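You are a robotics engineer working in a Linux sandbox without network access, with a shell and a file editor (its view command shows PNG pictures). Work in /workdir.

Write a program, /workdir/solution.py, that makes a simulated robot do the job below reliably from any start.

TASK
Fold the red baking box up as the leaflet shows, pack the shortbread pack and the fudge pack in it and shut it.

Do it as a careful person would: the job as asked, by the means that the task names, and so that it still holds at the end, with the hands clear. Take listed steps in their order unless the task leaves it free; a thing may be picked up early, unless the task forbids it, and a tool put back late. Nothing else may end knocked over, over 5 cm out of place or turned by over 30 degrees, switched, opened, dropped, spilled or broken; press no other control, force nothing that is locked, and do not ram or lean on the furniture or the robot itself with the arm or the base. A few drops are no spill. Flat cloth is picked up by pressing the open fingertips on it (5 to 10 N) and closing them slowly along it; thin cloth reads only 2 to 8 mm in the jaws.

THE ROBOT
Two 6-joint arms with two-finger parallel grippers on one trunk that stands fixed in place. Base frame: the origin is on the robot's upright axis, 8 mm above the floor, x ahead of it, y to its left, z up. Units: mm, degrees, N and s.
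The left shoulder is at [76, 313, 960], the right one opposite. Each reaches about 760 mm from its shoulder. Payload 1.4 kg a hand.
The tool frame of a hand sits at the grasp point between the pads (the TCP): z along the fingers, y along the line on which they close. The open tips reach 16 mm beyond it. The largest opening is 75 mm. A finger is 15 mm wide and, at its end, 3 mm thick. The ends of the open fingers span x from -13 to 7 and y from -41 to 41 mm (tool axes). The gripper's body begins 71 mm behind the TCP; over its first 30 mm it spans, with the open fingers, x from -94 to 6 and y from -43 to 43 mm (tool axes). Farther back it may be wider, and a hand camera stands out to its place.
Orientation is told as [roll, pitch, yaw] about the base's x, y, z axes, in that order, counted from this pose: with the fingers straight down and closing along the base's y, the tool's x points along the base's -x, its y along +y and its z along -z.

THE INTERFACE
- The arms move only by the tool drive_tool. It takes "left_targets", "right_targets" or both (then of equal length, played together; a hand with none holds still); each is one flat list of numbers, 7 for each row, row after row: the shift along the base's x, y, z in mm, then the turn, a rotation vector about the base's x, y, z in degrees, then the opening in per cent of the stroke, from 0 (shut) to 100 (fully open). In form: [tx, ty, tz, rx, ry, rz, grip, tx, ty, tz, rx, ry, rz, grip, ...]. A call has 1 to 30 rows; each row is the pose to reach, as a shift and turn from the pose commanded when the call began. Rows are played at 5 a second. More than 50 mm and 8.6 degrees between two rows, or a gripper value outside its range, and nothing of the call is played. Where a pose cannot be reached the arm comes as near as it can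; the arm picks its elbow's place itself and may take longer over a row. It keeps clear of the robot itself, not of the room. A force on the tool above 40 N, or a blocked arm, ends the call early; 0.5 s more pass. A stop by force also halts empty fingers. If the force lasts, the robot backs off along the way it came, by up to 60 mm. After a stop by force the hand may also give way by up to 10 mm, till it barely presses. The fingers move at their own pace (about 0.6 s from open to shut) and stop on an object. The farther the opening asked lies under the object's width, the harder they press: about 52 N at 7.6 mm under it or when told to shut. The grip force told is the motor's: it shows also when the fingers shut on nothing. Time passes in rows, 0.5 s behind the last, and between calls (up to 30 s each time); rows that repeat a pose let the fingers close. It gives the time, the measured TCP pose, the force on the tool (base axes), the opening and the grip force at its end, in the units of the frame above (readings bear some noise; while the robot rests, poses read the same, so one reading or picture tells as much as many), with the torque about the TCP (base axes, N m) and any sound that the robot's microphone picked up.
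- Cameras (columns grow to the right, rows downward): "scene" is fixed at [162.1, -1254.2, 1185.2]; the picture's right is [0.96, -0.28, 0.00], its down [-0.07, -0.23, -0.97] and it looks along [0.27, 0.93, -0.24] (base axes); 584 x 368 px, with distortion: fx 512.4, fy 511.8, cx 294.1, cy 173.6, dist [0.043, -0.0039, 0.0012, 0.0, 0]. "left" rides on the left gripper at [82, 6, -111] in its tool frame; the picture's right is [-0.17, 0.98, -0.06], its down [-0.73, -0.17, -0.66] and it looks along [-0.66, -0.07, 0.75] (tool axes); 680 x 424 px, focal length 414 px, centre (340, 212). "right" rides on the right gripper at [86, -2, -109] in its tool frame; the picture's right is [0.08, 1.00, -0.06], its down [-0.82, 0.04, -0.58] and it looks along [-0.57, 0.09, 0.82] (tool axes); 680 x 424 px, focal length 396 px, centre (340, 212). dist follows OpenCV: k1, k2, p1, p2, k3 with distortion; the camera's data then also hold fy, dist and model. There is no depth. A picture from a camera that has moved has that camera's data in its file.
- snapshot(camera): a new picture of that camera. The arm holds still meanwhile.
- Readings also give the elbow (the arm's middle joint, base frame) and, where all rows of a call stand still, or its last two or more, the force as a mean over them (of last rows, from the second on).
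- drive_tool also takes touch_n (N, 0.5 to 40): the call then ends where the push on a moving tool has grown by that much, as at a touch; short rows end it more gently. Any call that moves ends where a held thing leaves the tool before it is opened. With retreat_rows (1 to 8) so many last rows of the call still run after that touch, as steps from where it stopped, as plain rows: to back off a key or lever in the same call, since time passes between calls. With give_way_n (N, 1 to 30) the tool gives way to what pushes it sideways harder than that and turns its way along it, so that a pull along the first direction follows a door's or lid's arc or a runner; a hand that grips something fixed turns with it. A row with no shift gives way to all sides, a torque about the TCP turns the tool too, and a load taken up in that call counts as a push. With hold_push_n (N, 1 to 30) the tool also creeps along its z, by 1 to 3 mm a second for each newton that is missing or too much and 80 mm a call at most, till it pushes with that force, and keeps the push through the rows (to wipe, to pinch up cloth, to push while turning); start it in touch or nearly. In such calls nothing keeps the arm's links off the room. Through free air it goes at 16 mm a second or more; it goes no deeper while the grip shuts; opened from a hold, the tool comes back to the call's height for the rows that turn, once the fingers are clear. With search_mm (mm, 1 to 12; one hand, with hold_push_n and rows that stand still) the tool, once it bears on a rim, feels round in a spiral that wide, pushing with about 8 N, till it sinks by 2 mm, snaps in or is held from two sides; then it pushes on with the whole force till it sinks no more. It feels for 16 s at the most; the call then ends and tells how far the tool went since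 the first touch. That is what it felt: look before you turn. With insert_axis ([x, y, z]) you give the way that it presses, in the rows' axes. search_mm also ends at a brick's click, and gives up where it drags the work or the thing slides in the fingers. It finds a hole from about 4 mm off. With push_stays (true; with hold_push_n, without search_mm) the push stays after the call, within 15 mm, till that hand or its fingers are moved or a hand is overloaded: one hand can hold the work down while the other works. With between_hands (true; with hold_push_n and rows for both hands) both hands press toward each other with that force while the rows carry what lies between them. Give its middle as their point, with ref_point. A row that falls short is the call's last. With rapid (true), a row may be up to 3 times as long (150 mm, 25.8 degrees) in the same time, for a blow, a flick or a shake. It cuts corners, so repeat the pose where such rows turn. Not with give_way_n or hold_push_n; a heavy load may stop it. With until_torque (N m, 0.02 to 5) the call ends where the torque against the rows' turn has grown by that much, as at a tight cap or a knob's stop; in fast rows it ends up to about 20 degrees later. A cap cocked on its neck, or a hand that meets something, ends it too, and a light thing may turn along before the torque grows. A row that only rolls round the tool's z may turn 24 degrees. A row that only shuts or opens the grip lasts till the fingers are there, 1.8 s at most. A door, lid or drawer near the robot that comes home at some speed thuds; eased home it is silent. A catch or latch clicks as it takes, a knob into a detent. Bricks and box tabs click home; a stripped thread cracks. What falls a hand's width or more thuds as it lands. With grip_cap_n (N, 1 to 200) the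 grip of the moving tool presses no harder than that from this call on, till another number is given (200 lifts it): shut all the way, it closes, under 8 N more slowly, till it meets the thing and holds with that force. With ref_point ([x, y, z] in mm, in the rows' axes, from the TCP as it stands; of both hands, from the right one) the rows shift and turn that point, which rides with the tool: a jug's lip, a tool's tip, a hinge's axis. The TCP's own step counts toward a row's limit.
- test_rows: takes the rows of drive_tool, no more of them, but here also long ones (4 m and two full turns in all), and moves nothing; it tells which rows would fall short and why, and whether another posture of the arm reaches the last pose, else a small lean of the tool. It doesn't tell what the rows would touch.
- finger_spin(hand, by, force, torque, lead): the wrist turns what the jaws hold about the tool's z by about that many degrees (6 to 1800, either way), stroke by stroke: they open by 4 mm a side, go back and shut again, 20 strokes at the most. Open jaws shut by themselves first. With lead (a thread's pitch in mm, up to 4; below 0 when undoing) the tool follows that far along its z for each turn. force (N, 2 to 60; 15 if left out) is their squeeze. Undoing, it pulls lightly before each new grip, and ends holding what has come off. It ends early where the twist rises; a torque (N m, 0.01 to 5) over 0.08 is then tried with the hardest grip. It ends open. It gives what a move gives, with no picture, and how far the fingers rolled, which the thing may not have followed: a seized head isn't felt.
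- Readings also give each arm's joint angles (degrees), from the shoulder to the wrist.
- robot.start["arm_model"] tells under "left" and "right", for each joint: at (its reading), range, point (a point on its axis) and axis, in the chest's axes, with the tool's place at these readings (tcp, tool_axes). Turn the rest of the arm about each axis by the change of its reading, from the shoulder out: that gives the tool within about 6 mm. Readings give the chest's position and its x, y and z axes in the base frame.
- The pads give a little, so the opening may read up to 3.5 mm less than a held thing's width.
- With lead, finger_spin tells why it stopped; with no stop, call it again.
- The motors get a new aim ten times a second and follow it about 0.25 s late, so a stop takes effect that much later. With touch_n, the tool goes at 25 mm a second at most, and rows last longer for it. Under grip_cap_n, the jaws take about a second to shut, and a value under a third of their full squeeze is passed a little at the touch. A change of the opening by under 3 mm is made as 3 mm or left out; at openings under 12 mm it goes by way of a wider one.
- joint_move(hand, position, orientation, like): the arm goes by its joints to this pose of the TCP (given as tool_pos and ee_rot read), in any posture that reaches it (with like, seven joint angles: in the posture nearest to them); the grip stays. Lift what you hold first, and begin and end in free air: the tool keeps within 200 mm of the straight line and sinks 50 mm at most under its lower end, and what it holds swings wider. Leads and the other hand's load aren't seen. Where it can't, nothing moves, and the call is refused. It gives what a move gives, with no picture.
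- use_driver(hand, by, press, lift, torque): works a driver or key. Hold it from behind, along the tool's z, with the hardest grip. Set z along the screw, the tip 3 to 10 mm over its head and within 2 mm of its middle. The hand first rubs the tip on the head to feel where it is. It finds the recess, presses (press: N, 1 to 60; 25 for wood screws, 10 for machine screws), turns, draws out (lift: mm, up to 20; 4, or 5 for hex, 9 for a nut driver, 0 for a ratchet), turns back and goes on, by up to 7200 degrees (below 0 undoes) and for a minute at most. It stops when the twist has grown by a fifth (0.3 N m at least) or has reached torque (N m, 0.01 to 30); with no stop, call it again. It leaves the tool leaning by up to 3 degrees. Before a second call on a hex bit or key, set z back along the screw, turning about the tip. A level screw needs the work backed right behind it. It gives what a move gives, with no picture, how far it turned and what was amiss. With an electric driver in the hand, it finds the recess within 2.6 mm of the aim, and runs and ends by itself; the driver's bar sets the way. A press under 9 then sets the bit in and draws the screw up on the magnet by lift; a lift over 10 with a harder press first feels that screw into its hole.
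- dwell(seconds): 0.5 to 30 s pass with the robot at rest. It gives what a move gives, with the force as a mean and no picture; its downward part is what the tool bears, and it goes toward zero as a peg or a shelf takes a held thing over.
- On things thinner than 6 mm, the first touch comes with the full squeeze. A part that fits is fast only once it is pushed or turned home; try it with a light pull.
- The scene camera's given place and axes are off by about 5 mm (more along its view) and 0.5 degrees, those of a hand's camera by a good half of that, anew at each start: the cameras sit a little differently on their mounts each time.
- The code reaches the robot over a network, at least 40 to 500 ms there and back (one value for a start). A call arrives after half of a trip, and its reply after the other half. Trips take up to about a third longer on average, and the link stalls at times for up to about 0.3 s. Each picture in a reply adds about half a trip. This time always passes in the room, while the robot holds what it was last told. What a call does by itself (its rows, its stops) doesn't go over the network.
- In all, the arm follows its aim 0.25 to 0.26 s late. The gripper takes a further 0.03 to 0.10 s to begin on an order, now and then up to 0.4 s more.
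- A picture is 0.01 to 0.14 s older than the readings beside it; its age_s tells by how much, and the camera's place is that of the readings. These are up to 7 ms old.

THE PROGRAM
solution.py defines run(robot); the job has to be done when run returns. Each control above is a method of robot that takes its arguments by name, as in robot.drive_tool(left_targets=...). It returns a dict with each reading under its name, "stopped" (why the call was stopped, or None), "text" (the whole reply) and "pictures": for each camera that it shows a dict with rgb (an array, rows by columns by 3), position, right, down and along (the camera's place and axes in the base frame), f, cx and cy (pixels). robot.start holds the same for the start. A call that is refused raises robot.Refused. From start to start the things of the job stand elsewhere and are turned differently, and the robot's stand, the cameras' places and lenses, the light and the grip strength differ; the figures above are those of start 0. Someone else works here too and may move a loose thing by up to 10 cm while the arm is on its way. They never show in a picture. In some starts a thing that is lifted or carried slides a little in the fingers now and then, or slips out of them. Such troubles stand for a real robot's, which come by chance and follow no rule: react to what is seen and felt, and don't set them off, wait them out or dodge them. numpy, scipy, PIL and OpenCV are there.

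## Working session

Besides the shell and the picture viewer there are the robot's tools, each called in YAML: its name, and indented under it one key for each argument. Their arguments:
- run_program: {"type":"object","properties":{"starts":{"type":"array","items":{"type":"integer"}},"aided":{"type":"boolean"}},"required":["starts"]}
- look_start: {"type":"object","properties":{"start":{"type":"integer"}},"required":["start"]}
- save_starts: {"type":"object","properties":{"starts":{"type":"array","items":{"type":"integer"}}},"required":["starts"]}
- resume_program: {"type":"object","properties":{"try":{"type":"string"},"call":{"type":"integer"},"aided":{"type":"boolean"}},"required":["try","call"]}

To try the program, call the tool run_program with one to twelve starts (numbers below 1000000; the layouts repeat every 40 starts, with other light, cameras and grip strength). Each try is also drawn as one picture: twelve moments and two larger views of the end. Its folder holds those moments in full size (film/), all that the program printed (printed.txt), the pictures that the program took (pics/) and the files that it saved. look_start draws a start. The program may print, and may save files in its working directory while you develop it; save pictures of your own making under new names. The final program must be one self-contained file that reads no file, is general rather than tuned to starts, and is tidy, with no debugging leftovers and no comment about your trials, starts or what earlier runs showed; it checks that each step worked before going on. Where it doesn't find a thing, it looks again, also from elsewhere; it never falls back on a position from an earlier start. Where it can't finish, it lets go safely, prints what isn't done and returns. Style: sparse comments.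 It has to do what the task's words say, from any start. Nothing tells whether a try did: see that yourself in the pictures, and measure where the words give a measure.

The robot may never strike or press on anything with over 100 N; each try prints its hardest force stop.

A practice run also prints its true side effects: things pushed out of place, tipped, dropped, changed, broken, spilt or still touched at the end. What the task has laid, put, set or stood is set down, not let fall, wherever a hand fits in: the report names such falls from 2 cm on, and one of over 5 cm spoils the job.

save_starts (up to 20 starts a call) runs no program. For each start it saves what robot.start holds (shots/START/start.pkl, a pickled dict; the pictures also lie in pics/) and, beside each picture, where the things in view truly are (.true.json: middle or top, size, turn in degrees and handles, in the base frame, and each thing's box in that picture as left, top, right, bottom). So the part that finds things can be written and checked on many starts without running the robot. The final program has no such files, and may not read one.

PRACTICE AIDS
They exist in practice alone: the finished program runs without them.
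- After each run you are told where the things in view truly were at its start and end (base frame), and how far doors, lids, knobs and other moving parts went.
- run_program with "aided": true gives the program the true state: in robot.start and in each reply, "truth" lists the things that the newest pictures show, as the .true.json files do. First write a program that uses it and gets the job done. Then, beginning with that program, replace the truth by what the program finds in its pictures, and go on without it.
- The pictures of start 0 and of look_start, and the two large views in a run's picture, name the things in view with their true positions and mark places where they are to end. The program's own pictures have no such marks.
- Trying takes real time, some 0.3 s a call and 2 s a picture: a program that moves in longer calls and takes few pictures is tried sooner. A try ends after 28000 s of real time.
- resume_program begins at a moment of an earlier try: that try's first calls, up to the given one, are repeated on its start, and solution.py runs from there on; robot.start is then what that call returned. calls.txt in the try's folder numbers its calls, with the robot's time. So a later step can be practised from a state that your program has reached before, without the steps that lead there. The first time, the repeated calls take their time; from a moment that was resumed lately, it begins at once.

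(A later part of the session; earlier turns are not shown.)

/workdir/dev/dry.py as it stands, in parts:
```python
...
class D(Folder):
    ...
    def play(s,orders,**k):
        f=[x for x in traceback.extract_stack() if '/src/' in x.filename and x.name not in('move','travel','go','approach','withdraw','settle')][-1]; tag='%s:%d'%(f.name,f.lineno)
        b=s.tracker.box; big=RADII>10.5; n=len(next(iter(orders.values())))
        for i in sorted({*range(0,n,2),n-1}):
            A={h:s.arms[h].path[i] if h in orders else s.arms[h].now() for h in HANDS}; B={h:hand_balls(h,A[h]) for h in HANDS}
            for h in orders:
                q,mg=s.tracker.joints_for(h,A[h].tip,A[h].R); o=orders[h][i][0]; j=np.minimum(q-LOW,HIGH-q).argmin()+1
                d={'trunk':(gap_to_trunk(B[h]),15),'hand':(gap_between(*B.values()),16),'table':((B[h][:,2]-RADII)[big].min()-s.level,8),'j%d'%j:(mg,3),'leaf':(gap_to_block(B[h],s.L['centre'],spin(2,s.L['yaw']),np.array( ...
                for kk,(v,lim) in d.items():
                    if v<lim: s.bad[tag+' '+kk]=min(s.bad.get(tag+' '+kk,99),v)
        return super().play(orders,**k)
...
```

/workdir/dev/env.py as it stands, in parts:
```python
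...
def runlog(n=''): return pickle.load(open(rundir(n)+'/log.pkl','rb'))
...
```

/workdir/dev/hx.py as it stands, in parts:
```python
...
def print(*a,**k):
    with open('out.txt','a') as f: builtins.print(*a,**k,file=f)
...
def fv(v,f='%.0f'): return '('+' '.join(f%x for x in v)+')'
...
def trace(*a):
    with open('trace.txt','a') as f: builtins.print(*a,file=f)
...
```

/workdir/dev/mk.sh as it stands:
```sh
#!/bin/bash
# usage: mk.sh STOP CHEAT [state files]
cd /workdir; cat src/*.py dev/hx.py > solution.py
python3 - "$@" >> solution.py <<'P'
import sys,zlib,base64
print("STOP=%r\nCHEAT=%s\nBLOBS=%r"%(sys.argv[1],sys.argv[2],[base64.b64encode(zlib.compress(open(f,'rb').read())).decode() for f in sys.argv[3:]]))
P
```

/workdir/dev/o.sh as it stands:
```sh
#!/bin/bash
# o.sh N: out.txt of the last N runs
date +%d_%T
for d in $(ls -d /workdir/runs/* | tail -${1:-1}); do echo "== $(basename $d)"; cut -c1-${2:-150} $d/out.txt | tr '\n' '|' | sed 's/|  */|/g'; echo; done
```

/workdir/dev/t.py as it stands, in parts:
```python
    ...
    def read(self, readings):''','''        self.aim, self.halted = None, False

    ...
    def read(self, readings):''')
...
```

```bash
cd /workdir && export OMP_NUM_THREADS=1 && tail -18 dev/dry.py | cut -c1-260; sed -i "s/'trunk':(gap_to_trunk(B\[h\]),15)/'trunk':(gap_to_trunk(hand_balls(h,(lambda p,R,*_:Aim(p+R@TIP,R,A[h].width))(*forward(h,o)))),52)/" dev/dry.py; python3 dev/dry.py fold "[(150,0),(330,0)]" 2>&1 | cut -c1-900
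```

```text
    g.tp={k:Pack(np.r_[T[k+' pack']['centre'][:2],o[2]+18.5],T[k+' pack']['yaw']) for k in PACKS}
    G=globals(); G['find_blank']=lambda *a:True; Table.find_edge=lambda *a:edge or E[s]; Table.looks_bare=lambda *a:True; Table.__init__=lambda t,tr,v:TI(t,tr,[]); G['mount_error']=lambda *a:(np.zeros(3),0)
    try:
        for st_ in steps:
            if st_=='skip':
                for n in CREASES: g.tracker.expect(n,0 if n in('back','lid') else 90,1)
            elif st_=='jump': g.tracker.x[[0,1,YAW]]=*g.goal.origin[:2],g.goal.yaw; g.bad={}
            else: getattr(g,st_)()
    except Unfinished as e: g.notes.append('FAILED %s'%e)
    return g.notes,g.bad,(g.robot.n,g.robot.rows,g.pics)
if __name__=='__main__':
    if sys.argv[1]=='fold': J=[(s,e,['survey','jump']+[x for x in STEPS[2:] if x!='pack']) for s in(11,) for e in eval(sys.argv[2])]; N=['%d/%d'%j[1] for j in J]
    else: J=[(s,None,['survey','arrange','skip','pack']) for s in eval(sys.argv[2])]; N=[j[0] for j in J]
    W=collections.defaultdict(list)
    for n,(notes,bad,c) in zip(N,Pool(2).map(one,J,1)):
        print(n,' '.join(notes).replace("'",'').replace(', ',',') or c)
        for k,v in bad.items(): W[k].append('%s:%.0f'%(n,v))
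    for k,v in W.items(): print(k,*v[:8],'+%d'%(len(v)-8) if len(v)>8 else '')
150/0 (214, 1905, 49)
330/0 (214, 1898, 49)
pinch:27 leaf 150/0:6 330/0:-4 
pinch:28 leaf 150/0:6 330/0:-4 
pinch:32 leaf 150/0:6 330/0:-4 
pinch:34 leaf 150/0:6 330/0:-4 
pinch:38 leaf 150/0:6 330/0:-4 
pinch:49 leaf 150/0:10 330/0:-0 
bend:70 leaf 150/0:9 330/0:-1 
turn_ear:125 leaf 150/0:-4 330/0:-14 
turn_ear:126 leaf 150/0:-10 330/0:-20 
turn_ear:126 trunk 150/0:51 
pinch:46 leaf 330/0:0 
bend:72 leaf 330/0:5 
```

```bash
cd /workdir && bash dev/mk.sh none 1
```

```text
(no output)
```

run_program:
  starts: [41,44,46,51]
  aided: true

```text
start 41: the program ran to its end; ended at 1104 s after 689 calls; force stops 0; side effects: baking box is still touched; baking box back is still touched; picture: runs/071_start41/film.png
truly, at the start (base frame, mm): red baking box middle [484.0, -137.0, 750.0], turned 38.0 degrees; shortbread pack middle [569.0, -476.0, 758.0], turned 171.0 degrees; red baking box inside top [483.0, -136.0, 751.0], turned 38.0 degrees; fudge pack middle [666.0, 241.0, 758.0], turned -141.0 degrees; red baking box lid flap middle [279.0, 125.0, 750.0], turned to 0.0 degrees (shut 90.0, open 0.0); red baking box right lid wing middle [422.0, 106.0, 750.0], turned to 0.0 degrees (shut 90.0, open 0.0); red baking box left front ear middle [469.0, -298.0, 750.0], turned to -0.0 degrees (shut 90.0, open 0.0); red baking box lid middle [344.0, 41.0, 750.0], turned to -0.0 degrees (shut 90.0, open 0.0); red baking box left side middle [397.0, -205.0, 750.0], turned to 0.0 degrees (shut 90.0, open 0.0)
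truly, at the end (base frame, mm): red baking box middle [340.0, -91.0, 750.0], turned 14.0 degrees; shortbread pack middle [569.0, -476.0, 758.0], turned 171.0 degrees; red baking box inside top [340.0, -89.0, 751.0], turned 14.0 degrees; fudge pack middle [666.0, 241.0, 758.0], turned -141.0 degrees; red baking box back wall middle [313.0, 22.0, 750.0], turned to -0.0 degrees (shut 90.0, open 0.0); red baking box left back ear middle [261.0, -20.0, 774.0], turned to 90.9 degrees (shut 90.0, open 0.0); red baking box right back ear middle [379.0, 11.0, 776.0], turned to 88.1 degrees (shut 90.0, open 0.0); red baking box left lid wing middle [188.0, 108.0, 750.0], turned to 0.0 degrees (shut 90.0, open 0.0); red baking box lid flap middle [262.0, 229.0, 763.0], turned to 35.1 degrees (shut 90.0, open 0.0); red baking box left side middle [256.0, -111.0, 774.0], turned to 88.7 degrees (shut 90.0, open 0.0); red baking box right side middle [426.0, -69.0, 774.0], turned to 85.0 degrees (shut 90.0, open 0.0); red baking box lid middle [286.0, 129.0, 750.0], turned to 0.5 degrees (shut 90.0, open 0.0); red baking box right lid wing middle [365.0, 152.0, 769.0], turned to 90.0 degrees (shut 90.0, open 0.0); red baking box left front ear middle [305.0, -190.0, 774.0], turned to 89.4 degrees (shut 90.0, open 0.0); red baking box inner wall middle [363.0, -185.0, 799.0], turned to 62.7 degrees (shut 90.0, open 0.0); red baking box right front ear middle [419.0, -163.0, 776.0], turned to 87.7 degrees (shut 90.0, open 0.0)
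truly, parts that move: red baking box lid flap turns from 90 (shut) to 0 (open) degrees: 0 at the start, 0 to 75 on the way, 35.1 at the end; red baking box right lid wing turns from 90 (shut) to 0 (open) degrees: 0 at the start, 0 to 172 on the way, 90 at the end; red baking box left front ear turns from 90 (shut) to 0 (open) degrees: -0 at the start, -78.9 to 170.1 on the way, 89.4 at the end; red baking box lid turns from 90 (shut) to 0 (open) degrees: -0 at the start, -0.1 to 14.1 on the way, 0.5 at the end; red baking box left side turns from 90 (shut) to 0 (open) degrees: 0 at the start, 0 to 161.5 on the way, 88.7 at the end; red baking box left back ear turns from 90 (shut) to 0 (open) degrees: 0 at the start, -78.9 to 172 on the way, 90.9 at the end; red baking box back wall turns from 90 (shut) to 0 (open) degrees: -0 at the start, -0 to 89.2 on the way, -0 at the end; red baking box front wall turns from 90 (shut) to 0 (open) degrees: -0 at the start, -0.1 to 90.5 on the way, 50.6 at the end

start 44: the program ran to its end; ended at 961 s after 472 calls; force stops 0; side effects: baking box back is still touched; picture: runs/071_start44/film.png
truly, at the start (base frame, mm): red baking box middle [461.0, 63.0, 739.0], turned 62.0 degrees; shortbread pack middle [322.0, 466.0, 747.0], turned -140.0 degrees; red baking box inside top [460.0, 64.0, 740.0], turned 62.0 degrees; fudge pack middle [636.0, -230.0, 747.0], turned 43.0 degrees; red baking box right lid wing middle [307.0, 261.0, 739.0], turned to 0.0 degrees (shut 90.0, open 0.0); red baking box lid middle [262.0, 170.0, 739.0], turned to -0.0 degrees (shut 90.0, open 0.0); red baking box right back ear middle [412.0, 215.0, 739.0], turned to 0.0 degrees (shut 90.0, open 0.0); red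 baking box back wall middle [359.0, 118.0, 739.0], turned to -0.0 degrees (shut 90.0, open 0.0); red baking box lid flap middle [168.0, 221.0, 739.0], turned to -0.0 degrees (shut 90.0, open 0.0); red baking box left lid wing middle [211.0, 83.0, 739.0], turned to 0.0 degrees (shut 90.0, open 0.0); red baking box right side middle [514.0, 161.0, 739.0], turned to -0.0 degrees (shut 90.0, open 0.0); red baking box left back ear middle [307.0, 21.0, 739.0], turned to 0.0 degrees (shut 90.0, open 0.0); red baking box left side middle [409.0, -34.0, 739.0], turned to 0.0 degrees (shut 90.0, open 0.0); red baking box right front ear middle [617.0, 105.0, 739.0], turned to -0.0 degrees (shut 90.0, open 0.0); red baking box front wall middle [563.0, 9.0, 739.0], turned to -0.0 degrees (shut 90.0, open 0.0); red baking box wall top middle [587.0, -4.0, 739.0], turned to 0.0 degrees (shut 90.0, open 0.0)
truly, at the end (base frame, mm): red baking box middle [318.0, -129.0, 740.0], turned 12.0 degrees; shortbread pack middle [322.0, 466.0, 747.0], turned -140.0 degrees; red baking box inside top [317.0, -127.0, 741.0], turned 12.0 degrees; fudge pack middle [636.0, -230.0, 747.0], turned 43.0 degrees; red baking box back wall middle [293.0, -16.0, 740.0], turned to 0.0 degrees (shut 90.0, open 0.0); red baking box left back ear middle [238.0, -57.0, 752.0], turned to 92.5 degrees (shut 90.0, open 0.0); red baking box right back ear middle [352.0, -32.0, 774.0], turned to 92.3 degrees (shut 90.0, open 0.0); red baking box left side middle [230.0, -148.0, 748.0], turned to 90.0 degrees (shut 90.0, open 0.0); red baking box right side middle [397.0, -111.0, 779.0], turned to 89.2 degrees (shut 90.0, open 0.0); red baking box lid middle [270.0, 92.0, 740.0], turned to 0.0 degrees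 (shut 90.0, open 0.0); red baking box left lid wing middle [172.0, 75.0, 721.0], turned to 0.1 degrees (shut 90.0, open 0.0); red baking box inner wall middle [331.0, -212.0, 764.0], turned to 89.6 degrees (shut 90.0, open 0.0); red baking box right lid wing middle [365.0, 116.0, 760.0], turned to 5.8 degrees (shut 90.0, open 0.0); red baking box wall top middle [328.0, -217.0, 787.0], turned to 89.5 degrees (shut 90.0, open 0.0); red baking box front wall middle [333.0, -219.0, 763.0], turned to 89.4 degrees (shut 90.0, open 0.0); red baking box right front ear middle [387.0, -204.0, 774.0], turned to 89.6 degrees (shut 90.0, open 0.0)
truly, parts that move: red baking box right lid wing turns from 90 (shut) to 0 (open) degrees: 0 at the start, 0 to 5.8 on the way, 5.8 at the end; red baking box lid turns from 90 (shut) to 0 (open) degrees: -0 at the start, -1 to 13.3 on the way, 0 at the end; red baking box right back ear turns from 90 (shut) to 0 (open) degrees: 0 at the start, -44.1 to 172 on the way, 92.3 at the end; red baking box back wall turns from 90 (shut) to 0 (open) degrees: -0 at the start, -0 to 90.6 on the way, 0 at the end; red baking box lid flap turns from 90 (shut) to 0 (open) degrees: -0 at the start, -0 to 63.8 on the way, 30.1 at the end; red baking box left lid wing turns from 90 (shut) to 0 (open) degrees: 0 at the start, 0 to 0.1 on the way, 0.1 at the end; red baking box right side turns from 90 (shut) to 0 (open) degrees: -0 at the start, -0 to 152.6 on the way, 89.2 at the end; red baking box left back ear turns from 90 (shut) to 0 (open) degrees: 0 at the start, -78.4 to 172 on the way, 92.5 at the end

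start 46: the program ran to its end; ended at 900 s after 561 calls; force stops 0; side effects: baking box is still touched; baking box back is still touched; picture: runs/071_start46/film.png
truly, at the start (base frame, mm): red baking box middle [479.0, -143.0, 748.0], turned 2.0 degrees; shortbread pack middle [467.0, -453.0, 757.0], turned -160.0 degrees; red baking box inside top [479.0, -141.0, 750.0], turned 2.0 degrees; fudge pack middle [431.0, 252.0, 757.0], turned 3.0 degrees; red baking box left front ear middle [372.0, -264.0, 748.0], turned to -0.0 degrees (shut 90.0, open 0.0); red baking box inner wall middle [484.0, -313.0, 748.0], turned to 0.0 degrees (shut 90.0, open 0.0); red baking box wall top middle [484.0, -286.0, 748.0], turned to -0.0 degrees (shut 90.0, open 0.0); red baking box front wall middle [483.0, -259.0, 748.0], turned to -0.0 degrees (shut 90.0, open 0.0); red baking box left side middle [369.0, -146.0, 748.0], turned to 0.0 degrees (shut 90.0, open 0.0); red baking box right front ear middle [593.0, -257.0, 748.0], turned to -0.0 degrees (shut 90.0, open 0.0); red baking box lid flap middle [469.0, 189.0, 748.0], turned to 0.0 degrees (shut 90.0, open 0.0); red baking box left back ear middle [365.0, -31.0, 748.0], turned to 0.0 degrees (shut 90.0, open 0.0); red baking box right side middle [590.0, -140.0, 748.0], turned to 0.0 degrees (shut 90.0, open 0.0); red baking box left lid wing middle [372.0, 83.0, 748.0], turned to 0.0 degrees (shut 90.0, open 0.0); red baking box back wall middle [476.0, -27.0, 748.0], turned to -0.0 degrees (shut 90.0, open 0.0); red baking box lid middle [472.0, 83.0, 748.0], turned to 0.0 degrees (shut 90.0, open 0.0)
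truly, at the end (base frame, mm): red baking box middle [316.0, -146.0, 748.0], turned 14.0 degrees; shortbread pack middle [467.0, -453.0, 757.0], turned -160.0 degrees; red baking box inside top [315.0, -145.0, 750.0], turned 14.0 degrees; fudge pack middle [432.0, 402.0, 757.0], turned 0.0 degrees; red baking box back wall middle [288.0, -34.0, 748.0], turned to 0.2 degrees (shut 90.0, open 0.0); red baking box left back ear middle [236.0, -75.0, 773.0], turned to 89.4 degrees (shut 90.0, open 0.0); red baking box right back ear middle [354.0, -46.0, 774.0], turned to 89.1 degrees (shut 90.0, open 0.0); red baking box left side middle [231.0, -167.0, 773.0], turned to 88.1 degrees (shut 90.0, open 0.0); red baking box right side middle [401.0, -126.0, 773.0], turned to 86.4 degrees (shut 90.0, open 0.0); red baking box lid middle [262.0, 73.0, 748.0], turned to -0.3 degrees (shut 90.0, open 0.0); red baking box right lid wing middle [341.0, 96.0, 767.0], turned to 90.2 degrees (shut 90.0, open 0.0); red baking box left lid wing middle [163.0, 52.0, 749.0], turned to 0.6 degrees (shut 90.0, open 0.0); red baking box left front ear middle [280.0, -247.0, 773.0], turned to 88.1 degrees (shut 90.0, open 0.0); red baking box inner wall middle [339.0, -241.0, 797.0], turned to 62.8 degrees (shut 90.0, open 0.0); red baking box front wall middle [341.0, -251.0, 767.0], turned to 50.1 degrees (shut 90.0, open 0.0); red baking box wall top middle [344.0, -265.0, 789.0], turned to 53.3 degrees (shut 90.0, open 0.0)
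truly, parts that move: red baking box left front ear turns from 90 (shut) to 0 (open) degrees: -0 at the start, -77.6 to 170.6 on the way, 88.1 at the end; red baking box inner wall turns from 90 (shut) to 0 (open) degrees: 0 at the start, 0 to 109.4 on the way, 62.8 at the end; red baking box wall top turns from 90 (shut) to 0 (open) degrees: -0 at the start, -0 to 97.6 on the way, 53.3 at the end; red baking box front wall turns from 90 (shut) to 0 (open) degrees: -0 at the start, -0.1 to 90 on the way, 50.1 at the end; red baking box left side turns from 90 (shut) to 0 (open) degrees: 0 at the start, 0 to 161.2 on the way, 88.1 at the end; red baking box right front ear turns from 90 (shut) to 0 (open) degrees: -0 at the start, -50.1 to 169.2 on the way, 87.8 at the end; red baking box lid flap turns from 90 (shut) to 0 (open) degrees: 0 at the start, 0 to 70 on the way, 31.9 at the end; red baking box left back ear turns from 90 (shut) to 0 (open) degrees: 0 at the start, -77.6 to 172 on the way, 89.4 at the end

start 51: the program ran to its end; ended at 976 s after 505 calls; force stops 0; side effects: none; picture: runs/071_start51/film.png
truly, at the start (base frame, mm): red baking box middle [349.0, -44.0, 743.0], turned 1.0 degrees; shortbread pack middle [352.0, -476.0, 751.0], turned 47.0 degrees; red baking box inside top [349.0, -42.0, 744.0], turned 1.0 degrees; fudge pack middle [570.0, 185.0, 751.0], turned 167.0 degrees; red baking box inner wall middle [352.0, -214.0, 743.0], turned to 0.0 degrees (shut 90.0, open 0.0); red baking box wall top middle [351.0, -187.0, 743.0], turned to -0.0 degrees (shut 90.0, open 0.0); red baking box front wall middle [351.0, -160.0, 743.0], turned to -0.0 degrees (shut 90.0, open 0.0); red baking box left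 front ear middle [241.0, -163.0, 743.0], turned to -0.0 degrees (shut 90.0, open 0.0); red baking box lid flap middle [343.0, 288.0, 743.0], turned to 0.0 degrees (shut 90.0, open 0.0); red baking box right front ear middle [462.0, -160.0, 743.0], turned to -0.0 degrees (shut 90.0, open 0.0); red baking box left side middle [238.0, -46.0, 743.0], turned to 0.0 degrees (shut 90.0, open 0.0); red baking box right side middle [460.0, -42.0, 743.0], turned to 0.0 degrees (shut 90.0, open 0.0); red baking box left lid wing middle [244.0, 184.0, 743.0], turned to 0.0 degrees (shut 90.0, open 0.0); red baking box lid middle [345.0, 182.0, 743.0], turned to 0.0 degrees (shut 90.0, open 0.0); leaflet middle [650.0, -171.0, 874.0], turned -89.0 degrees; red baking box right lid wing middle [446.0, 187.0, 743.0], turned to 0.0 degrees (shut 90.0, open 0.0)
truly, at the end (base frame, mm): red baking box middle [361.0, -44.0, 743.0], turned -3.0 degrees; shortbread pack middle [352.0, -476.0, 751.0], turned 47.0 degrees; fudge pack middle [411.0, 402.0, 751.0], turned -180.0 degrees; red baking box lid flap middle [377.0, 282.0, 758.0], turned to 47.8 degrees (shut 90.0, open 0.0); red baking box lid middle [372.0, 182.0, 743.0], turned to -0.3 degrees (shut 90.0, open 0.0); red baking box left lid wing middle [292.0, 189.0, 762.0], turned to 93.9 degrees (shut 90.0, open 0.0); red baking box right lid wing middle [454.0, 181.0, 762.0], turned to 91.8 degrees (shut 90.0, open 0.0); red baking box right back ear middle [425.0, 41.0, 768.0], turned to 91.4 degrees (shut 90.0, open 0.0); red baking box back wall middle [367.0, 72.0, 743.0], turned to 0.2 degrees (shut 90.0, open 0.0); red baking box left back ear middle [306.0, 46.0, 767.0], turned to 92.1 degrees (shut 90.0, open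 0.0); red baking box right side middle [448.0, -48.0, 767.0], turned to 88.7 degrees (shut 90.0, open 0.0); red baking box left side middle [275.0, -40.0, 767.0], turned to 90.0 degrees (shut 90.0, open 0.0); red baking box inner wall middle [357.0, -141.0, 792.0], turned to 63.2 degrees (shut 90.0, open 0.0); red baking box left front ear middle [300.0, -129.0, 767.0], turned to 89.4 degrees (shut 90.0, open 0.0); red baking box wall top middle [355.0, -165.0, 784.0], turned to 53.1 degrees (shut 90.0, open 0.0); red baking box front wall middle [356.0, -151.0, 762.0], turned to 50.8 degrees (shut 90.0, open 0.0)
truly, parts that move: red baking box inner wall turns from 90 (shut) to 0 (open) degrees: 0 at the start, 0 to 109.7 on the way, 63.2 at the end; red baking box wall top turns from 90 (shut) to 0 (open) degrees: -0 at the start, -0 to 97.5 on the way, 53.1 at the end; red baking box front wall turns from 90 (shut) to 0 (open) degrees: -0 at the start, -0.1 to 90.2 on the way, 50.8 at the end; red baking box left front ear turns from 90 (shut) to 0 (open) degrees: -0 at the start, -78.9 to 171.1 on the way, 89.4 at the end; red baking box lid flap turns from 90 (shut) to 0 (open) degrees: 0 at the start, 0 to 89.6 on the way, 47.8 at the end; red baking box right front ear turns from 90 (shut) to 0 (open) degrees: -0 at the start, -75.4 to 170.8 on the way, 88.3 at the end; red baking box left side turns from 90 (shut) to 0 (open) degrees: 0 at the start, 0 to 161.7 on the way, 90 at the end; red baking box right side turns from 90 (shut) to 0 (open) degrees: 0 at the start, 0 to 161 on the way, 88.7 at the end
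```

```bash
cd /workdir && bash dev/o.sh 4 110
```

```text
04_17:17:06
== 071_start41
0 survey edge 264 -10 box (490 -133 750 39) off(-7 1 -0 -1)|18 slide [(0, -60), (0, 250)] (-110 104 -38) left(22 -17 12)|32 slide [(0, -60), (0, 250)] (-29 16 -13) left(9 -2 5)|47 slide [(0, -60), (0, 250)] (-16 2 -5) left(4 -1 3)|65 pinch 0 - est-0 RS=16|77 pinch 1 + est19 RS=27|84 bend RS=76|95 bend RS=85|104 pinch 0 - est-0 LS=0|113 pinch 1 - est-1 LS=0|122 pinch 2 + est19 LS=20|131 bend LS=80|142 bend LS=88|159 turn_ear RBE=88|168 turn_ear LBE=91|186 turn_ear RFE=91|195 turn_ear LFE=91|205 pinch 0 - est1 inner=-0|217 pinch 1 - est1 inner=-0|224 pinch 2 + est19 inner=10|231 raise_front front=88 rim=7 inner=19 c0|235 roll_in front=90 rim=70 inner=108 c0|247 seat front=90 rim=70 inner=108 c0|264 pinch 0 - est-0 flap=0|274 pinch 1 - est-0 flap=0|282 pinch 2 - est0 flap=22|290 pinch 3 + est19 flap=36|256 fold_back back=30 lid=-0 flap=36|! 322 {'left hand short': 'row 1 (row 1: the arm would meet the other arm; short by 5.0 mm and 1.0 degrees)'|! 327 {'left hand short': 'row 1 (row 1: the arm would meet the other arm; short by 7.0 mm and 1.0 degrees)'|! 342 {'left hand short': 'row 6 (row 6: the arm would meet the other arm; short by 11.0 mm and 0.0 degrees)|! 347 {'left hand short': 'row 1 (row 1: the arm would meet the other arm; short by 6.0 mm and 1.0 degrees)'|358 pinch 4 - est0 RW=10|368 pinch 5 + est19 RW=31|377 bend RW=52|386 bend RW=54|399 bend RW=55|412 bend RW=56|425 bend RW=56|438 bend RW=57|451 bend RW=58|464 bend RW=59|477 bend RW=90|! 494 {'left hand short': "row 4 (row 4: the arm would meet the robot's body; short by 5.0 mm and 1.0 degree|! 515 {'left hand short': "row 4 (row 4: the arm would meet the robot's body; short by 8.0 mm and 1.0 degree|! 536 {'left hand short':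 "row 3 (row 3: the arm would meet the robot's body; short by 7.0 mm and 1.0 degree|! 552 {'left hand short': "row 3 (row 3: the arm would meet the robot's body; short by 10.0 mm and 0.0 degre|! 568 {'left hand short': "row 3 (row 3: the arm would meet the robot's body; short by 11.0 mm and 0.0 degre|! 583 {'left hand short': "row 2 (row 2: the arm would meet the robot's body; short by 6.0 mm and 0.0 degree|! 595 {'left hand short': "row 16 (row 16: the arm would meet the robot's body; short by 4.0 mm and 1.0 degr|! 606 {'left hand short': "row 15 (row 15: the arm would meet the robot's body; short by 11.0 mm and 3.0 deg|! 617 {'left hand short': "row 15 (row 15: the arm would meet the robot's body; short by 14.0 mm and 3.0 deg|! 628 {'left hand short': "row 15 (row 15: the arm would meet the robot's body; short by 20.0 mm and 5.0 deg|! 639 {'left hand short': "row 15 (row 15: the arm would meet the robot's body; short by 20.0 mm and 5.0 deg|! 649 {'left hand short': "row 15 (row 15: the arm would meet the robot's body; short by 25.0 mm and 6.0 deg|! 659 {'left hand short': "row 15 (row 15: the arm would meet the robot's body; short by 26.0 mm and 6.0 deg|! 669 {'left hand short': "row 14 (row 14: the arm would meet the robot's body; short by 6.0 mm and 1.0 degr|! 679 {'left hand short': "row 14 (row 14: the arm would meet the robot's body; short by 10.0 mm and 2.0 deg|! 689 {'left hand short': "row 15 (row 15: the arm would meet the robot's body; short by 15.0 mm and 3.0 deg|FAILED 689 fold_wings the left wing does not stand up|
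== 071_start44
0 survey edge 276 13 box (454 60 744 62) off(6 -5 -5 0)|18 slide [(0, -60), (0, 210)] (-75 -89 -62) left(53 14 23)|34 slide [(0, -60), (0, 250)] (-49 -11 -23) left(30 3 9)|49 slide [(0, -60), (0, 250)] (-25 2 -9) left(19 3 5)|64 slide [(0, -60), (0, 250)] (-14 2 -5) left(16 3 4)|82 pinch 0 - est-0 RS=6|93 pinch 1 + est19 RS=22|100 bend RS=81|109 bend RS=87|119 pinch 0 + est19 LS=21|130 bend LS=82|141 bend LS=89|159 turn_ear RBE=93|168 turn_ear LBE=93|186 turn_ear RFE=92|195 turn_ear LFE=92|205 pinch 0 - est0 inner=-0|216 pinch 1 + est19 inner=6|224 raise_front front=88 rim=12 inner=14 c0|228 roll_in front=90 rim=78 inner=101 c0|! 242 {'heard': 'click, click'}|240 seat front=89 rim=90 inner=90 c2|253 pinch 0 - est-0 flap=0|264 pinch 1 - est0 flap=1|272 pinch 2 - est1 flap=1|280 pinch 3 - est1 flap=1|288 pinch 4 - est2 flap=1|296 pinch 5 - est2 flap=24|305 pinch 6 + est19 flap=30|245 fold_back back=32 lid=-0 flap=30|! 339 {'left hand short': 'row 12 (row 12: the arm would meet the other arm; short by 7.0 mm and 9.0 degrees|! 357 {'left hand short': 'row 4 (row 4: the arm would meet the other arm; short by 14.0 mm and 0.0 degrees)|! 375 {'left hand short': 'row 3 (row 3: the arm would meet the other arm; short by 14.0 mm and 0.0 degrees)|! 388 {'right hand short': "row 5 (row 5: the arm would meet the robot's body; short by 14.0 mm and 2.0 degr|! 395 {'right hand short': "row 5 (row 5: the arm would meet the robot's body; short by 10.0 mm and 2.0 degr|! 402 {'right hand short': "row 5 (row 5: the arm would meet the robot's body; short by 8.0 mm and 1.0 degre|! 409 {'right hand short': "row 5 (row 5: the arm would meet the robot's body; short by 9.0 mm and 2.0 degre|! 416 {'right hand short': "row 5 (row 5: the arm would meet the robot's body; short by 14.0 mm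 and 2.0 degr|! 423 {'right hand short': "row 5 (row 5: the arm would meet the robot's body; short by 13.0 mm and 2.0 degr|! 430 {'right hand short': "row 4 (row 4: the arm would meet the robot's body; short by 4.0 mm and 1.0 degre|! 437 {'right hand short': "row 4 (row 4: the arm would meet the robot's body; short by 6.0 mm and 1.0 degre|! 444 {'right hand short': "row 4 (row 4: the arm would meet the robot's body; short by 4.0 mm and 1.0 degre|! 451 {'right hand short': "row 4 (row 4: the arm would meet the robot's body; short by 10.0 mm and 1.0 degr|! 458 {'right hand short': "row 4 (row 4: the arm would meet the robot's body; short by 6.0 mm and 1.0 degre|! 465 {'right hand short': "row 4 (row 4: the arm would meet the robot's body; short by 7.0 mm and 1.0 degre|! 472 {'right hand short': "row 4 (row 4: the arm would meet the robot's body; short by 6.0 mm and 1.0 degre|FAILED 472 fold_wings the right wing does not stand up|
== 071_start46
0 survey edge 218 -2 box (466 -144 752 2) off(13 0 -4 0)|14 pick fudge ('left', (1, 0, 0, 0))|33 slide [(0, -60), (0, 250)] (-87 114 -2) left(28 -24 -0)|47 slide [(0, -60), (0, 250)] (-16 26 -0) left(15 -4 -0)|63 pinch 0 - est-0 RS=0|73 pinch 1 - est-1 RS=0|80 pinch 2 - est1 RS=9|89 pinch 3 + est19 RS=21|96 bend RS=69|107 bend RS=82|118 bend RS=86|127 pinch 0 - est0 LS=12|136 pinch 1 + est19 LS=25|144 bend LS=79|153 bend LS=88|171 turn_ear RBE=90|180 turn_ear LBE=90|198 turn_ear RFE=88|207 turn_ear LFE=89|217 pinch 0 + est19 inner=6|228 raise_front front=87 rim=13 inner=14 c0|232 roll_in front=90 rim=70 inner=108 c0|243 seat front=90 rim=70 inner=108 c0|260 pinch 0 - est-0 flap=0|271 pinch 1 - est-0 flap=10|280 pinch 2 + est19 flap=33|252 fold_back back=30 lid=-1 flap=33|! 308 {'left hand short': 'row 6 (row 6: the arm would meet the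 other arm; short by 13.0 mm and 0.0 degrees)|322 pinch 1 - est0 RW=7|332 pinch 2 + est19 RW=30|339 bend RW=54|350 bend RW=56|363 bend RW=57|376 bend RW=57|! 400 {'the right forearm leant on something, up to 5 N': ''}|389 bend RW=59|402 bend RW=60|415 bend RW=90|424 pinch 0 - est0 LW=1|! 439 {'left hand short': "row 6 (row 6: the arm would meet the robot's body; short by 6.0 mm and 1.0 degree|! 457 {'left hand short': "row 4 (row 4: the arm would meet the robot's body; short by 14.0 mm and 0.0 degre|! 470 {'left hand short': "row 15 (row 15: the arm would meet the robot's body; short by 9.0 mm and 2.0 degr|! 480 {'right hand short': "row 2 (row 2: the arm would meet the robot's body; short by 17.0 mm and 3.0 degr|! 488 {'right hand short': "row 1 (row 1: the arm would meet the robot's body; short by 11.0 mm and 2.0 degr|! 496 {'right hand short': "row 1 (row 1: the arm would meet the robot's body; short by 8.0 mm and 2.0 degre|! 504 {'right hand short': "row 1 (row 1: the arm would meet the robot's body; short by 9.0 mm and 2.0 degre|! 512 {'right hand short': "row 1 (row 1: the arm would meet the robot's body; short by 11.0 mm and 2.0 degr|! 519 {'right hand short': "row 5 (row 5: the arm would meet the robot's body; short by 3.0 mm and 1.0 degre|! 526 {'right hand short': "row 5 (row 5: the arm would meet the robot's body; short by 5.0 mm and 1.0 degre|! 533 {'right hand short': "row 5 (row 5: the arm would meet the robot's body; short by 3.0 mm and 1.0 degre|! 540 {'right hand short': "row 5 (row 5: the arm would meet the robot's body; short by 5.0 mm and 1.0 degre|! 547 {'right hand short': "row 5 (row 5: the arm would meet the robot's body; short by 4.0 mm and 1.0 degre|! 554 {'right hand short': "row 5 (row 5: the arm would meet the robot's body; short by 6.0 mm and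 1.0 degre|! 561 {'right hand short': "row 5 (row 5: the arm would meet the robot's body; short by 7.0 mm and 1.0 degre|FAILED 561 fold_wings the left wing does not stand up|
== 071_start51
0 survey edge 138 0 box (352 -47 744 1) off(-3 3 -1 0)|14 pick fudge ('left', (-1, 20, 0, 0))|33 slide [(0, -60), (0, 250)] (27 17 -1) left(-9 -0 1)|49 pinch 0 - est-0 RS=0|59 pinch 1 - est-0 RS=0|66 pinch 2 - est0 RS=3|73 pinch 3 + est19 RS=17|80 bend RS=57|91 look#23 r inspect:991  (-6 2 -1 0) RS=81/57 RFE=-25/0 RBE=-24/0|91 bend RS=78|104 bend RS=88|113 pinch 0 - est0 LS=9|124 pinch 1 + est19 LS=24|132 bend LS=82|140 bend LS=90|158 turn_ear RBE=92|167 turn_ear LBE=92|185 turn_ear RFE=93|194 turn_ear LFE=92|204 pinch 0 - est0 inner=0|216 pinch 1 + est19 inner=6|223 raise_front front=89 rim=13 inner=14 c0|227 roll_in front=90 rim=70 inner=108 c0|238 seat front=90 rim=70 inner=107 c0|255 pinch 0 - est-0 flap=0|265 pinch 1 - est-0 flap=0|274 pinch 2 - est0 flap=15|282 pinch 3 + est19 flap=32|247 fold_back back=31 lid=-0 flap=33|! 307 {'the right forearm leant on something, up to 5 N': ''}|305 pinch 0 - est0 RW=4|316 pinch 1 - est3 RW=6|323 pinch 2 - est5 RW=23|330 pinch 3 + est19 RW=37|! 348 {'the right forearm leant on something, up to 5 N': ''}|339 bend RW=54|! 349 {'the right forearm leant on something, up to 4 N': ''}|! 361 {'the right forearm leant on something, up to 4 N': ''}|350 bend RW=55|! 374 {'the right forearm leant on something, up to 4 N': ''}|363 bend RW=57|! 379 {'the right forearm leant on something, up to 5 N': ''}|! 387 {'the right forearm leant on something, up to 4 N': ''}|376 bend RW=58|! 392 {'the right forearm leant on something, up to 4 N': ''}|389 bend RW=59|! 413 {'the right forearm leant on something, up to 4 N': ''}|402 bend RW=60|! 416 {'the right forearm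 leant on something, up to 4 N': ''}|! 418 {'the right forearm leant on something, up to 7 N': ''}|! 422 {'the right forearm leant on something, up to 6 N': ''}|415 bend RW=92|424 pinch 0 - est0 LW=0|435 pinch 1 - est1 LW=0|444 pinch 2 - est1 LW=5|452 pinch 3 - est6 LW=7|461 pinch 4 - est8 LW=7|468 pinch 5 + est19 LW=30|! 485 stopped in row 1 (left hand): the held thing left the tool; the commanded pose is now the |477 bend LW=171|489 bend flap=48|503 look#83 l inspect:991  (-5 -10 3 -0) flap=63/48 front=89/51 rim=90/53 inner=90/63|! 505 {'right hand short': 'row 1 (row 1: joint 4 at its end (1 is at the shoulder); short by 31.0 mm and 3.|FAILED 505 pack a pose is out of reach|
```

```bash
cd /workdir && cat > dev/tr.sh <<'E'
#!/bin/bash
# tr.sh RUN from to [exclude regex]
awk -v a=$2 -v b=$3 '$1!=">>" && $1>=a && $1<=b' /workdir/runs/$1/trace.txt | grep -Ev "${4:-zzzz}" | sed 's/-0\b/0/g; s/ r(0 0 0)//; s/ F(0 0 0)//; s/  */ /g; s/:[0-9]*\([0-9][0-9]\) /:\1 /' | cut -c1-170
E
for s in 41 44; do grep -E "^[0-9]+ (roll_in|seat):" runs/071_start$s/trace.txt | sed 's/-0\b/0/g; s/  */ /g' | cut -c1-130; done; echo; bash dev/tr.sh 071_start46 104 115 "look|travel"
```

```text
236 roll_in:1484 r (0 -55 53) e(0 4 -3) r(1 0 0) F(0 -2 -3) |7 w46/1 rim=60 inner=31 RBE=88 dB(-6 -5 1 -1)
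237 roll_in:1485 r (0 -67 26) e(0 -4 2) r(-1 0 0) F(0 -3 -4) |7 w33/2 rim=97 inner=43 LFE=90 RFE=90 LS=90
238 roll_in:1486 r (1 -67 20) e(1 -1 0) r(0 0 0) F(0 -1 -5) |5 w28/4 inner=50
239 roll_in:1487 r (0 -74 18) e(0 -2 0) r(-1 0 0) F(0 0 -4) |8 w21/13 inner=62
240 roll_in:1488 r (1 -65 10) e(1 1 0) r(0 0 0) F(0 0 -4) |6 w29/2 inner=57
241 roll_in:1491 r (2 -73 9) e(2 12 1) r(0 0 0) F(0 0 0) |2 w23/16 inner=69 rim=92
242 roll_in:1491 r (1 -79 9) e(1 6 1) r(0 0 0) F(0 0 -1) |4 w14/19 inner=102 front=90 rim=70 LS=89
243 roll_in:1491 r (1 -85 9) e(1 0 1) r(-1 0 0) F(0 1 -1) |3 w8/34 inner=110
244 roll_in:1492 r (1 -71 79) e(1 -1 -1) r(0 0 0) F(0 0 0) |2 w36/0 inner=108
248 seat:1507 r (0 -88 61) e(0 -1 -1) r(0 0 0) F(0 0 1) |3 w0/45 
249 seat:1508 r (0 -87 61) e(0 0 -1) r(0 0 0) F(0 0 1) |2 w0/44 
250 seat:1507 r (47 -87 62) e(-1 0 0) r(0 0 0) F(0 0 0) |6 w0/44 
251 seat:1508 r (47 -87 59) e(-1 0 -3) r(0 0 0) F(0 0 0) |2 w0/44 
252 seat:1507 r (-48 -88 61) e(0 -1 -1) r(0 0 0) F(0 0 1) |6 w0/45 
253 seat:1508 r (-47 -87 61) e(1 0 -1) r(0 0 0) F(0 0 0) |2 w0/45 inner=108
229 roll_in:1484 r (1 -56 55) e(1 3 -1) r(1 0 0) F(0 -1 -5) |5 w46/1 rim=64 inner=22 front=89 dB(5 0 -3 0)
230 roll_in:1485 r (1 -69 26) e(1 -6 2) r(-1 0 0) F(0 -3 -6) |6 w33/2 rim=97 inner=45 RFE=90 LFE=90 LS=90
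231 roll_in:1486 r (0 -66 19) e(0 0 -1) r(0 0 0) F(0 -1 -5) |5 w29/1 inner=50
232 roll_in:1487 r (2 -74 18) e(2 -2 0) r(-1 0 0) F(0 1 -5) |8 w22/6 inner=62
233 roll_in:1488 r (-1 -66 12) e(-1 0 2) r(0 0 0) F(0 0 -4) |7 w28/2 inner=58
234 roll_in:1491 r (1 -74 13) e(1 11 5) r(0 0 0) F(0 0 -2) |5 w22/18 inner=68 rim=92
235 roll_in:1491 r (-1 -78 12) e(-1 7 4) r(0 0 0) F(0 0 -2) |7 w16/25 inner=98 front=90 rim=72
236 roll_in:1491 r (-1 -85 12) e(-1 0 4) r(-1 0 0) F(0 1 -2) |3 w9/38 inner=106 rim=74 RS=89
237 roll_in:1492 r (0 -72 78) e(0 -2 -2) r(0 1 0) F(0 0 -1) |2 w36/0 rim=78 inner=101 front=90
241 seat:1507 r (-2 -88 59) e(-2 -1 -3) r(0 1 0) F(0 0 1) |5 w0/38 
242 seat:1508 r (1 -89 61) e(1 -2 -1) r(-1 0 0) F(0 0 0) |3 w0/38 rim=90 inner=90

104 bend:98 r (64 -47 21) e(10 3 1) r(0 -2 1) F(-8 -1 -21) |21 w15/18 RS=131
105 bend:00 r (110 -52 76) e(-1 -2 -4) r(-1 0 0) |6 w60/0 RS=69
110 bend:88 r (117 -51 35) e(0 -1 1) |1 w71/0 
111 bend:94 r (79 -49 35) e(-3 1 -3) F(-3 0 1) |9 w20/2 RS=104
112 settle:15 r (78 -51 39) e(-4 -1 1) r(0 1 0) F(-2 0 0) |2 w20/1 
113 settle:15 r (79 -51 39) e(-2 -1 1) r(0 1 -1) F(-2 0 -1) |9 w20/1 
114 bend:96 r (62 -50 26) e(9 0 8) r(0 -2 -1) F(-2 0 -7) |6 w13/2 RS=136 RFE=-3 RBE=-3
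115 bend:98 r (57 -47 16) e(5 3 -2) r(0 -1 0) F(-6 -1 -27) |26 w13/4 RS=146 RFE=-24 RBE=-24
```

```bash
cd /workdir && bash dev/tr.sh 071_start46 297 362 "travel|settle|withdraw"
```

```text
301 look#57 r hold:02 (11 1 -2 0) front=90/52 rim=90/53 inner=90/63
302 hold:03 r (-1 91 13) e(-1 -1 1) F(0 0 -1) |1 w70/0 
303 hold:05 r (-1 92 2) e(-1 0 0) F(0 0 -7) |12 w70/0 back=0
304 hold:05 r (-1 93 3) e(-1 1 0) F(0 0 -25) |25 w70/0 
307 look#58 l pinch:47 (13 4 -2 1) front=90/51 rim=90/53 inner=90/63
308 pinch:48 l (86 246 22) |1 w75/0 dB(13 4 -2 1)
317 look#59 r hold:02 (9 0 -2 0) front=90/51 rim=90/53 inner=90/63
319 look#60 r hold:02 (9 1 -2 0) front=90/51 rim=90/53 inner=90/63
320 hold:03 r (-1 92 12) e(-1 1 -1) F(0 0 1) |1 w70/0 
321 hold:05 r (0 93 2) e(0 1 0) F(0 0 -7) |9 w70/0 
322 hold:05 r (-2 92 2) e(-2 1 -1) F(0 -1 -24) |25 w70/0 
325 look#61 l pinch:47 (10 3 -2 0) front=90/51 rim=90/53 inner=90/63
326 pinch:48 l (50 246 12) e(-2 1 -1) F(0 0 1) |1 w75/0 dB(10 3 -2 0)
327 look#62 l pinch:49 (10 2 -2 0) front=90/51 rim=90/53 inner=90/63
328 pinch:52 l (51 246 7) e(0 1 0) |5 w75/0 
329 pinch:54 l (50 245 3) e(-2 0 0) r(1 0 -1) F(-4 0 -22) |25 w75/0 
330 pinch:58 l (50 246 2) e(0 1 0) r(1 -1 -1) F(-4 0 -22) |22 w75/0 
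331 pinch:66 l (54 242 4) e(4 -3 2) r(-1 1 -1) F(-6 1 -20) |19 w45/0 RW=7
332 pinch:69 l (51 246 15) e(-1 1 0) |6 w74/0 
333 pinch:48 l (51 246 13) e(-1 1 1) |6 w74/0 
334 look#63 l pinch:49 (8 0 -3 0) front=90/51 rim=90/53 inner=90/63
335 pinch:52 l (52 245 7) e(0 0 0) F(0 0 1) |1 w74/0 dB(8 0 -3 0)
336 pinch:54 l (51 244 2) e(0 -1 -1) F(-4 0 -22) |23 w74/0 
337 pinch:58 l (51 243 3) e(-1 -1 0) F(-4 0 -23) |23 w74/0 
338 pinch:66 l (52 240 5) e(1 -4 2) r(-1 0 -1) F(-5 1 -24) |19 w58/7 RW=65
339 pinch:69 l (51 245 15) e(-1 0 0) |5 w74/0 RW=30
340 bend:90 l (128 245 3) e(1 0 0) F(0 0 -1) |3 w74/0 
341 bend:92 l (96 242 24) e(-4 -3 -3) r(-1 1 0) F(-5 1 2) |8 w50/2 RW=69 lid=2
343 bend:94 l (82 243 30) e(3 -2 0) r(0 -1 0) F(-6 1 1) |9 w21/3 RW=92 lid=2
346 bend:96 l (78 247 10) e(25 2 4) r(1 -5 0) F(-4 0 -2) |6 w13/3 lid=0
347 bend:98 l (78 246 9) e(26 1 2) r(1 -5 0) F(-5 1 -5) |8 w14/4 
348 bend:00 l (101 250 72) e(-5 5 -8) r(1 2 0) F(0 -1 2) |3 w60/0 RW=54
350 look#64 l inspect:91 (9 -1 -2 0) RW=54/54 front=90/51 rim=90/53 inner=90/63
352 look#65 l bend:87 (10 2 -2 0) front=90/51 rim=90/53 inner=90/63
353 bend:88 l (115 245 20) e(-3 0 -1) F(0 0 1) |2 w69/0 dB(10 2 -2 0)
354 bend:92 l (86 245 24) e(-14 0 -3) r(0 3 0) F(-3 0 0) |6 w50/1 RW=86
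356 bend:94 l (84 244 28) e(5 -1 -2) r(0 -1 0) F(-4 0 0) |7 w20/2 RW=92 lid=2
359 bend:96 l (82 245 12) e(29 0 6) r(0 -6 0) F(-4 0 -2) |5 w14/2 RW=96 lid=0
360 bend:98 l (82 244 10) e(30 -1 4) r(0 -6 0) F(-5 0 -5) |7 w14/4 
361 bend:00 l (101 251 73) e(-5 6 -7) r(1 1 0) F(0 -1 2) |3 w60/0 RW=56
```

```bash
cd /workdir && export OMP_NUM_THREADS=1 && cat > dev/bp.py <<'E'
exec(open('/workdir/dev/env.py').read())
for r in sys.argv[1:]:
    last=np.zeros(3); out=[]
    for e in runlog(r):
        t=e['truth']['box']; p=np.r_[t['centre'][:2],t['yaw']]
        if (abs(p-last)>[4,4,1.5]).any(): out.append('%d%s%s'%(e['call'],e['by'][:5],fv(p))); last=p
    print(r,*out[:26])
E
python3 dev/bp.py 071_start44 071_start46 071_start51; bash dev/tr.sh 071_start44 339 357 "look"
```

```text
071_start44 0surve(461 63 62) 30arran(432 -16 23) 45arran(410 -27 9) 60arran(399 -27 5) 109inspe(394 -27 3) 348hold:(354 -70 2) 366hold:(332 -98 4) 384hold:(316 -127 10) 435hold:(317 -128 12)
071_start46 0surve(479 -143 2) 43arran(408 -54 0) 56arran(395 -34 0) 317hold:(358 -72 -1) 376inspe(358 -72 1) 448hold:(343 -100 4) 466hold:(334 -117 7) 477hold:(322 -135 11) 501hold:(319 -141 12) 545hold:(316 -146 14)
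071_start51 0surve(349 -44 1) 42arran(371 -30 1) 91inspe(358 -31 -5) 247inspe(363 -31 -5) 350inspe(363 -30 -3) 415inspe(362 -31 -1) 503inspe(361 -44 -3)
339 pinch:69 l (88 245 26) |3 w74/0 
340 withdraw:28 l (89 245 75) e(1 0 -3) r(0 1 0) F(0 0 1) |2 w74/0 
342 withdraw:28 r (-50 38 4) e(-45 -51 -74) r(-9 8 0) F(3 2 33) |5 w70/0 dB(-40 -38 -2 -1)
344 withdraw:28 l (87 245 96) e(-1 1 -2) |4 w74/0 
346 travel:34 l (-16 451 197) e(-1 0 -1) F(0 0 1) |1 w74/0 
347 travel:34 r (0 91 89) e(0 0 -1) |2 w75/0 
349 travel:34 r (-1 90 87) e(-1 -1 -3) r(0 1 0) |7 w75/0 dB(5 0 -2 1)
351 hold:03 r (-1 92 13) e(-1 0 0) |2 w70/0 
352 hold:05 r (-1 91 2) e(-1 -1 0) F(0 0 -7) |8 w70/0 
353 hold:05 r (-1 92 3) e(-1 1 0) F(0 0 -24) |25 w70/0 
355 travel:34 l (53 245 79) e(2 0 -1) |7 w74/0 
357 pinch:48 l (88 246 47) |2 w74/0 dB(4 2 -2 0)
```

```bash
cd /workdir && export OMP_NUM_THREADS=1 && python3 - <<'E'
exec(open('/workdir/dev/env.py').read())
for r in (41,44,46,51):
    last=0; out=[]
    for e in runlog('071_start%d'%r):
        T=e['truth']
        if 'wall top' not in T: continue
        p=np.array([T[k]['now'] for k in('front wall','wall top','inner wall')])
        if p[1]>30 and abs(p-last).max()>.35 and len(out)<7: out.append('%d%s'%(e['call'],fv(p,'%.1f'))); last=p
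    print(r,*out)
E
grep -h -E "click|seat" runs/05[0-7]*/out.txt | cut -c1-170 | sed 's/ r (.*) F/ F/' | head -30
```

```text
41 247(89.7 69.7 108.3) 256(89.7 69.9 107.4) 276(89.6 69.9 106.8) 284(89.6 69.9 106.4) 305(89.5 70.0 105.3) 312(51.5 53.1 63.0) 355(51.1 53.1 62.8)
104 click r at (1 -72 19) e (1 16 3) F (-0.1 -1.0 -0.0) |7 w20/24  inner=67.2 rim=93.2 LS=89.5
113 click20 r at (-2 -61 47) e (-2 24 39) F (0.5 1.2 -15.0) |18 w29/18  rim=54.6 inner=52.4 front=90.4 RFE=94.3 RS=84.8
114 click30 r at (-2 -61 47) e (-2 24 39) F (0.6 1.0 -14.9) |19 w28/26  rim=49.9 inner=57.9 front=91.0 LFE=119.6 RFE=97.3
115 click40 r at (-2 -62 47) e (-2 23 39) F (0.3 1.1 -15.6) |20 w27/38  rim=46.7 inner=62.0
116 click200 r at (-3 -67 47) e (-3 18 39) F (0.4 1.1 -15.7) |19 w21/52  rim=4.6 inner=111.6 LFE=109.9 RFE=95.1
108 click20 r at (-5 -87 6) e (-5 -2 -2) F (0.5 0.0 1.2) |2 w0/10  RFE=89.3
115 click20 r at (2 -69 5) e (2 16 -3) F (0.1 -0.6 2.9) |4 w22/16  inner=125.9 rim=33.4
116 click30 r at (1 -83 5) e (1 2 -3) F (-0.2 0.3 1.7) |5 w9/26  front=90.7 inner=123.9 rim=54.5 LFE=90.0 LS=87.4 RS=87.4
107 click20 r at (1 -71 3) e (1 14 -5) F (-0.3 -1.2 2.6) |4 w22/16  inner=77.6 rim=86.2
108 click30 r at (2 -83 4) e (2 2 -4) F (-0.4 0.0 1.5) |6 w9/29  front=89.9 inner=107.6 rim=72.6 LS=88.4 RS=88.4
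  ! 117 {'heard': 'click, click'}
118 seat12 r at (-0 -87 52) e (-0 -0 2) F (0.1 -0.0 -12.4) |15 w0/40  rim=81.2 inner=97.8
119 seat20 r at (-0 -86 52) e (-0 1 2) F (0.0 -0.1 -21.0) |22 w0/40  rim=88.7 inner=90.5 LFE=90.1 RFE=90.1 LS=89.2 RS=89.2
120 seat28 r at (-3 -90 50) e (-3 -3 -0) F (-0.2 0.3 -27.6) |30 w0/40 Traceback (most recent call last):
  File "<stdin>", line 7, in <module>
KeyError: 'inner wall'
```

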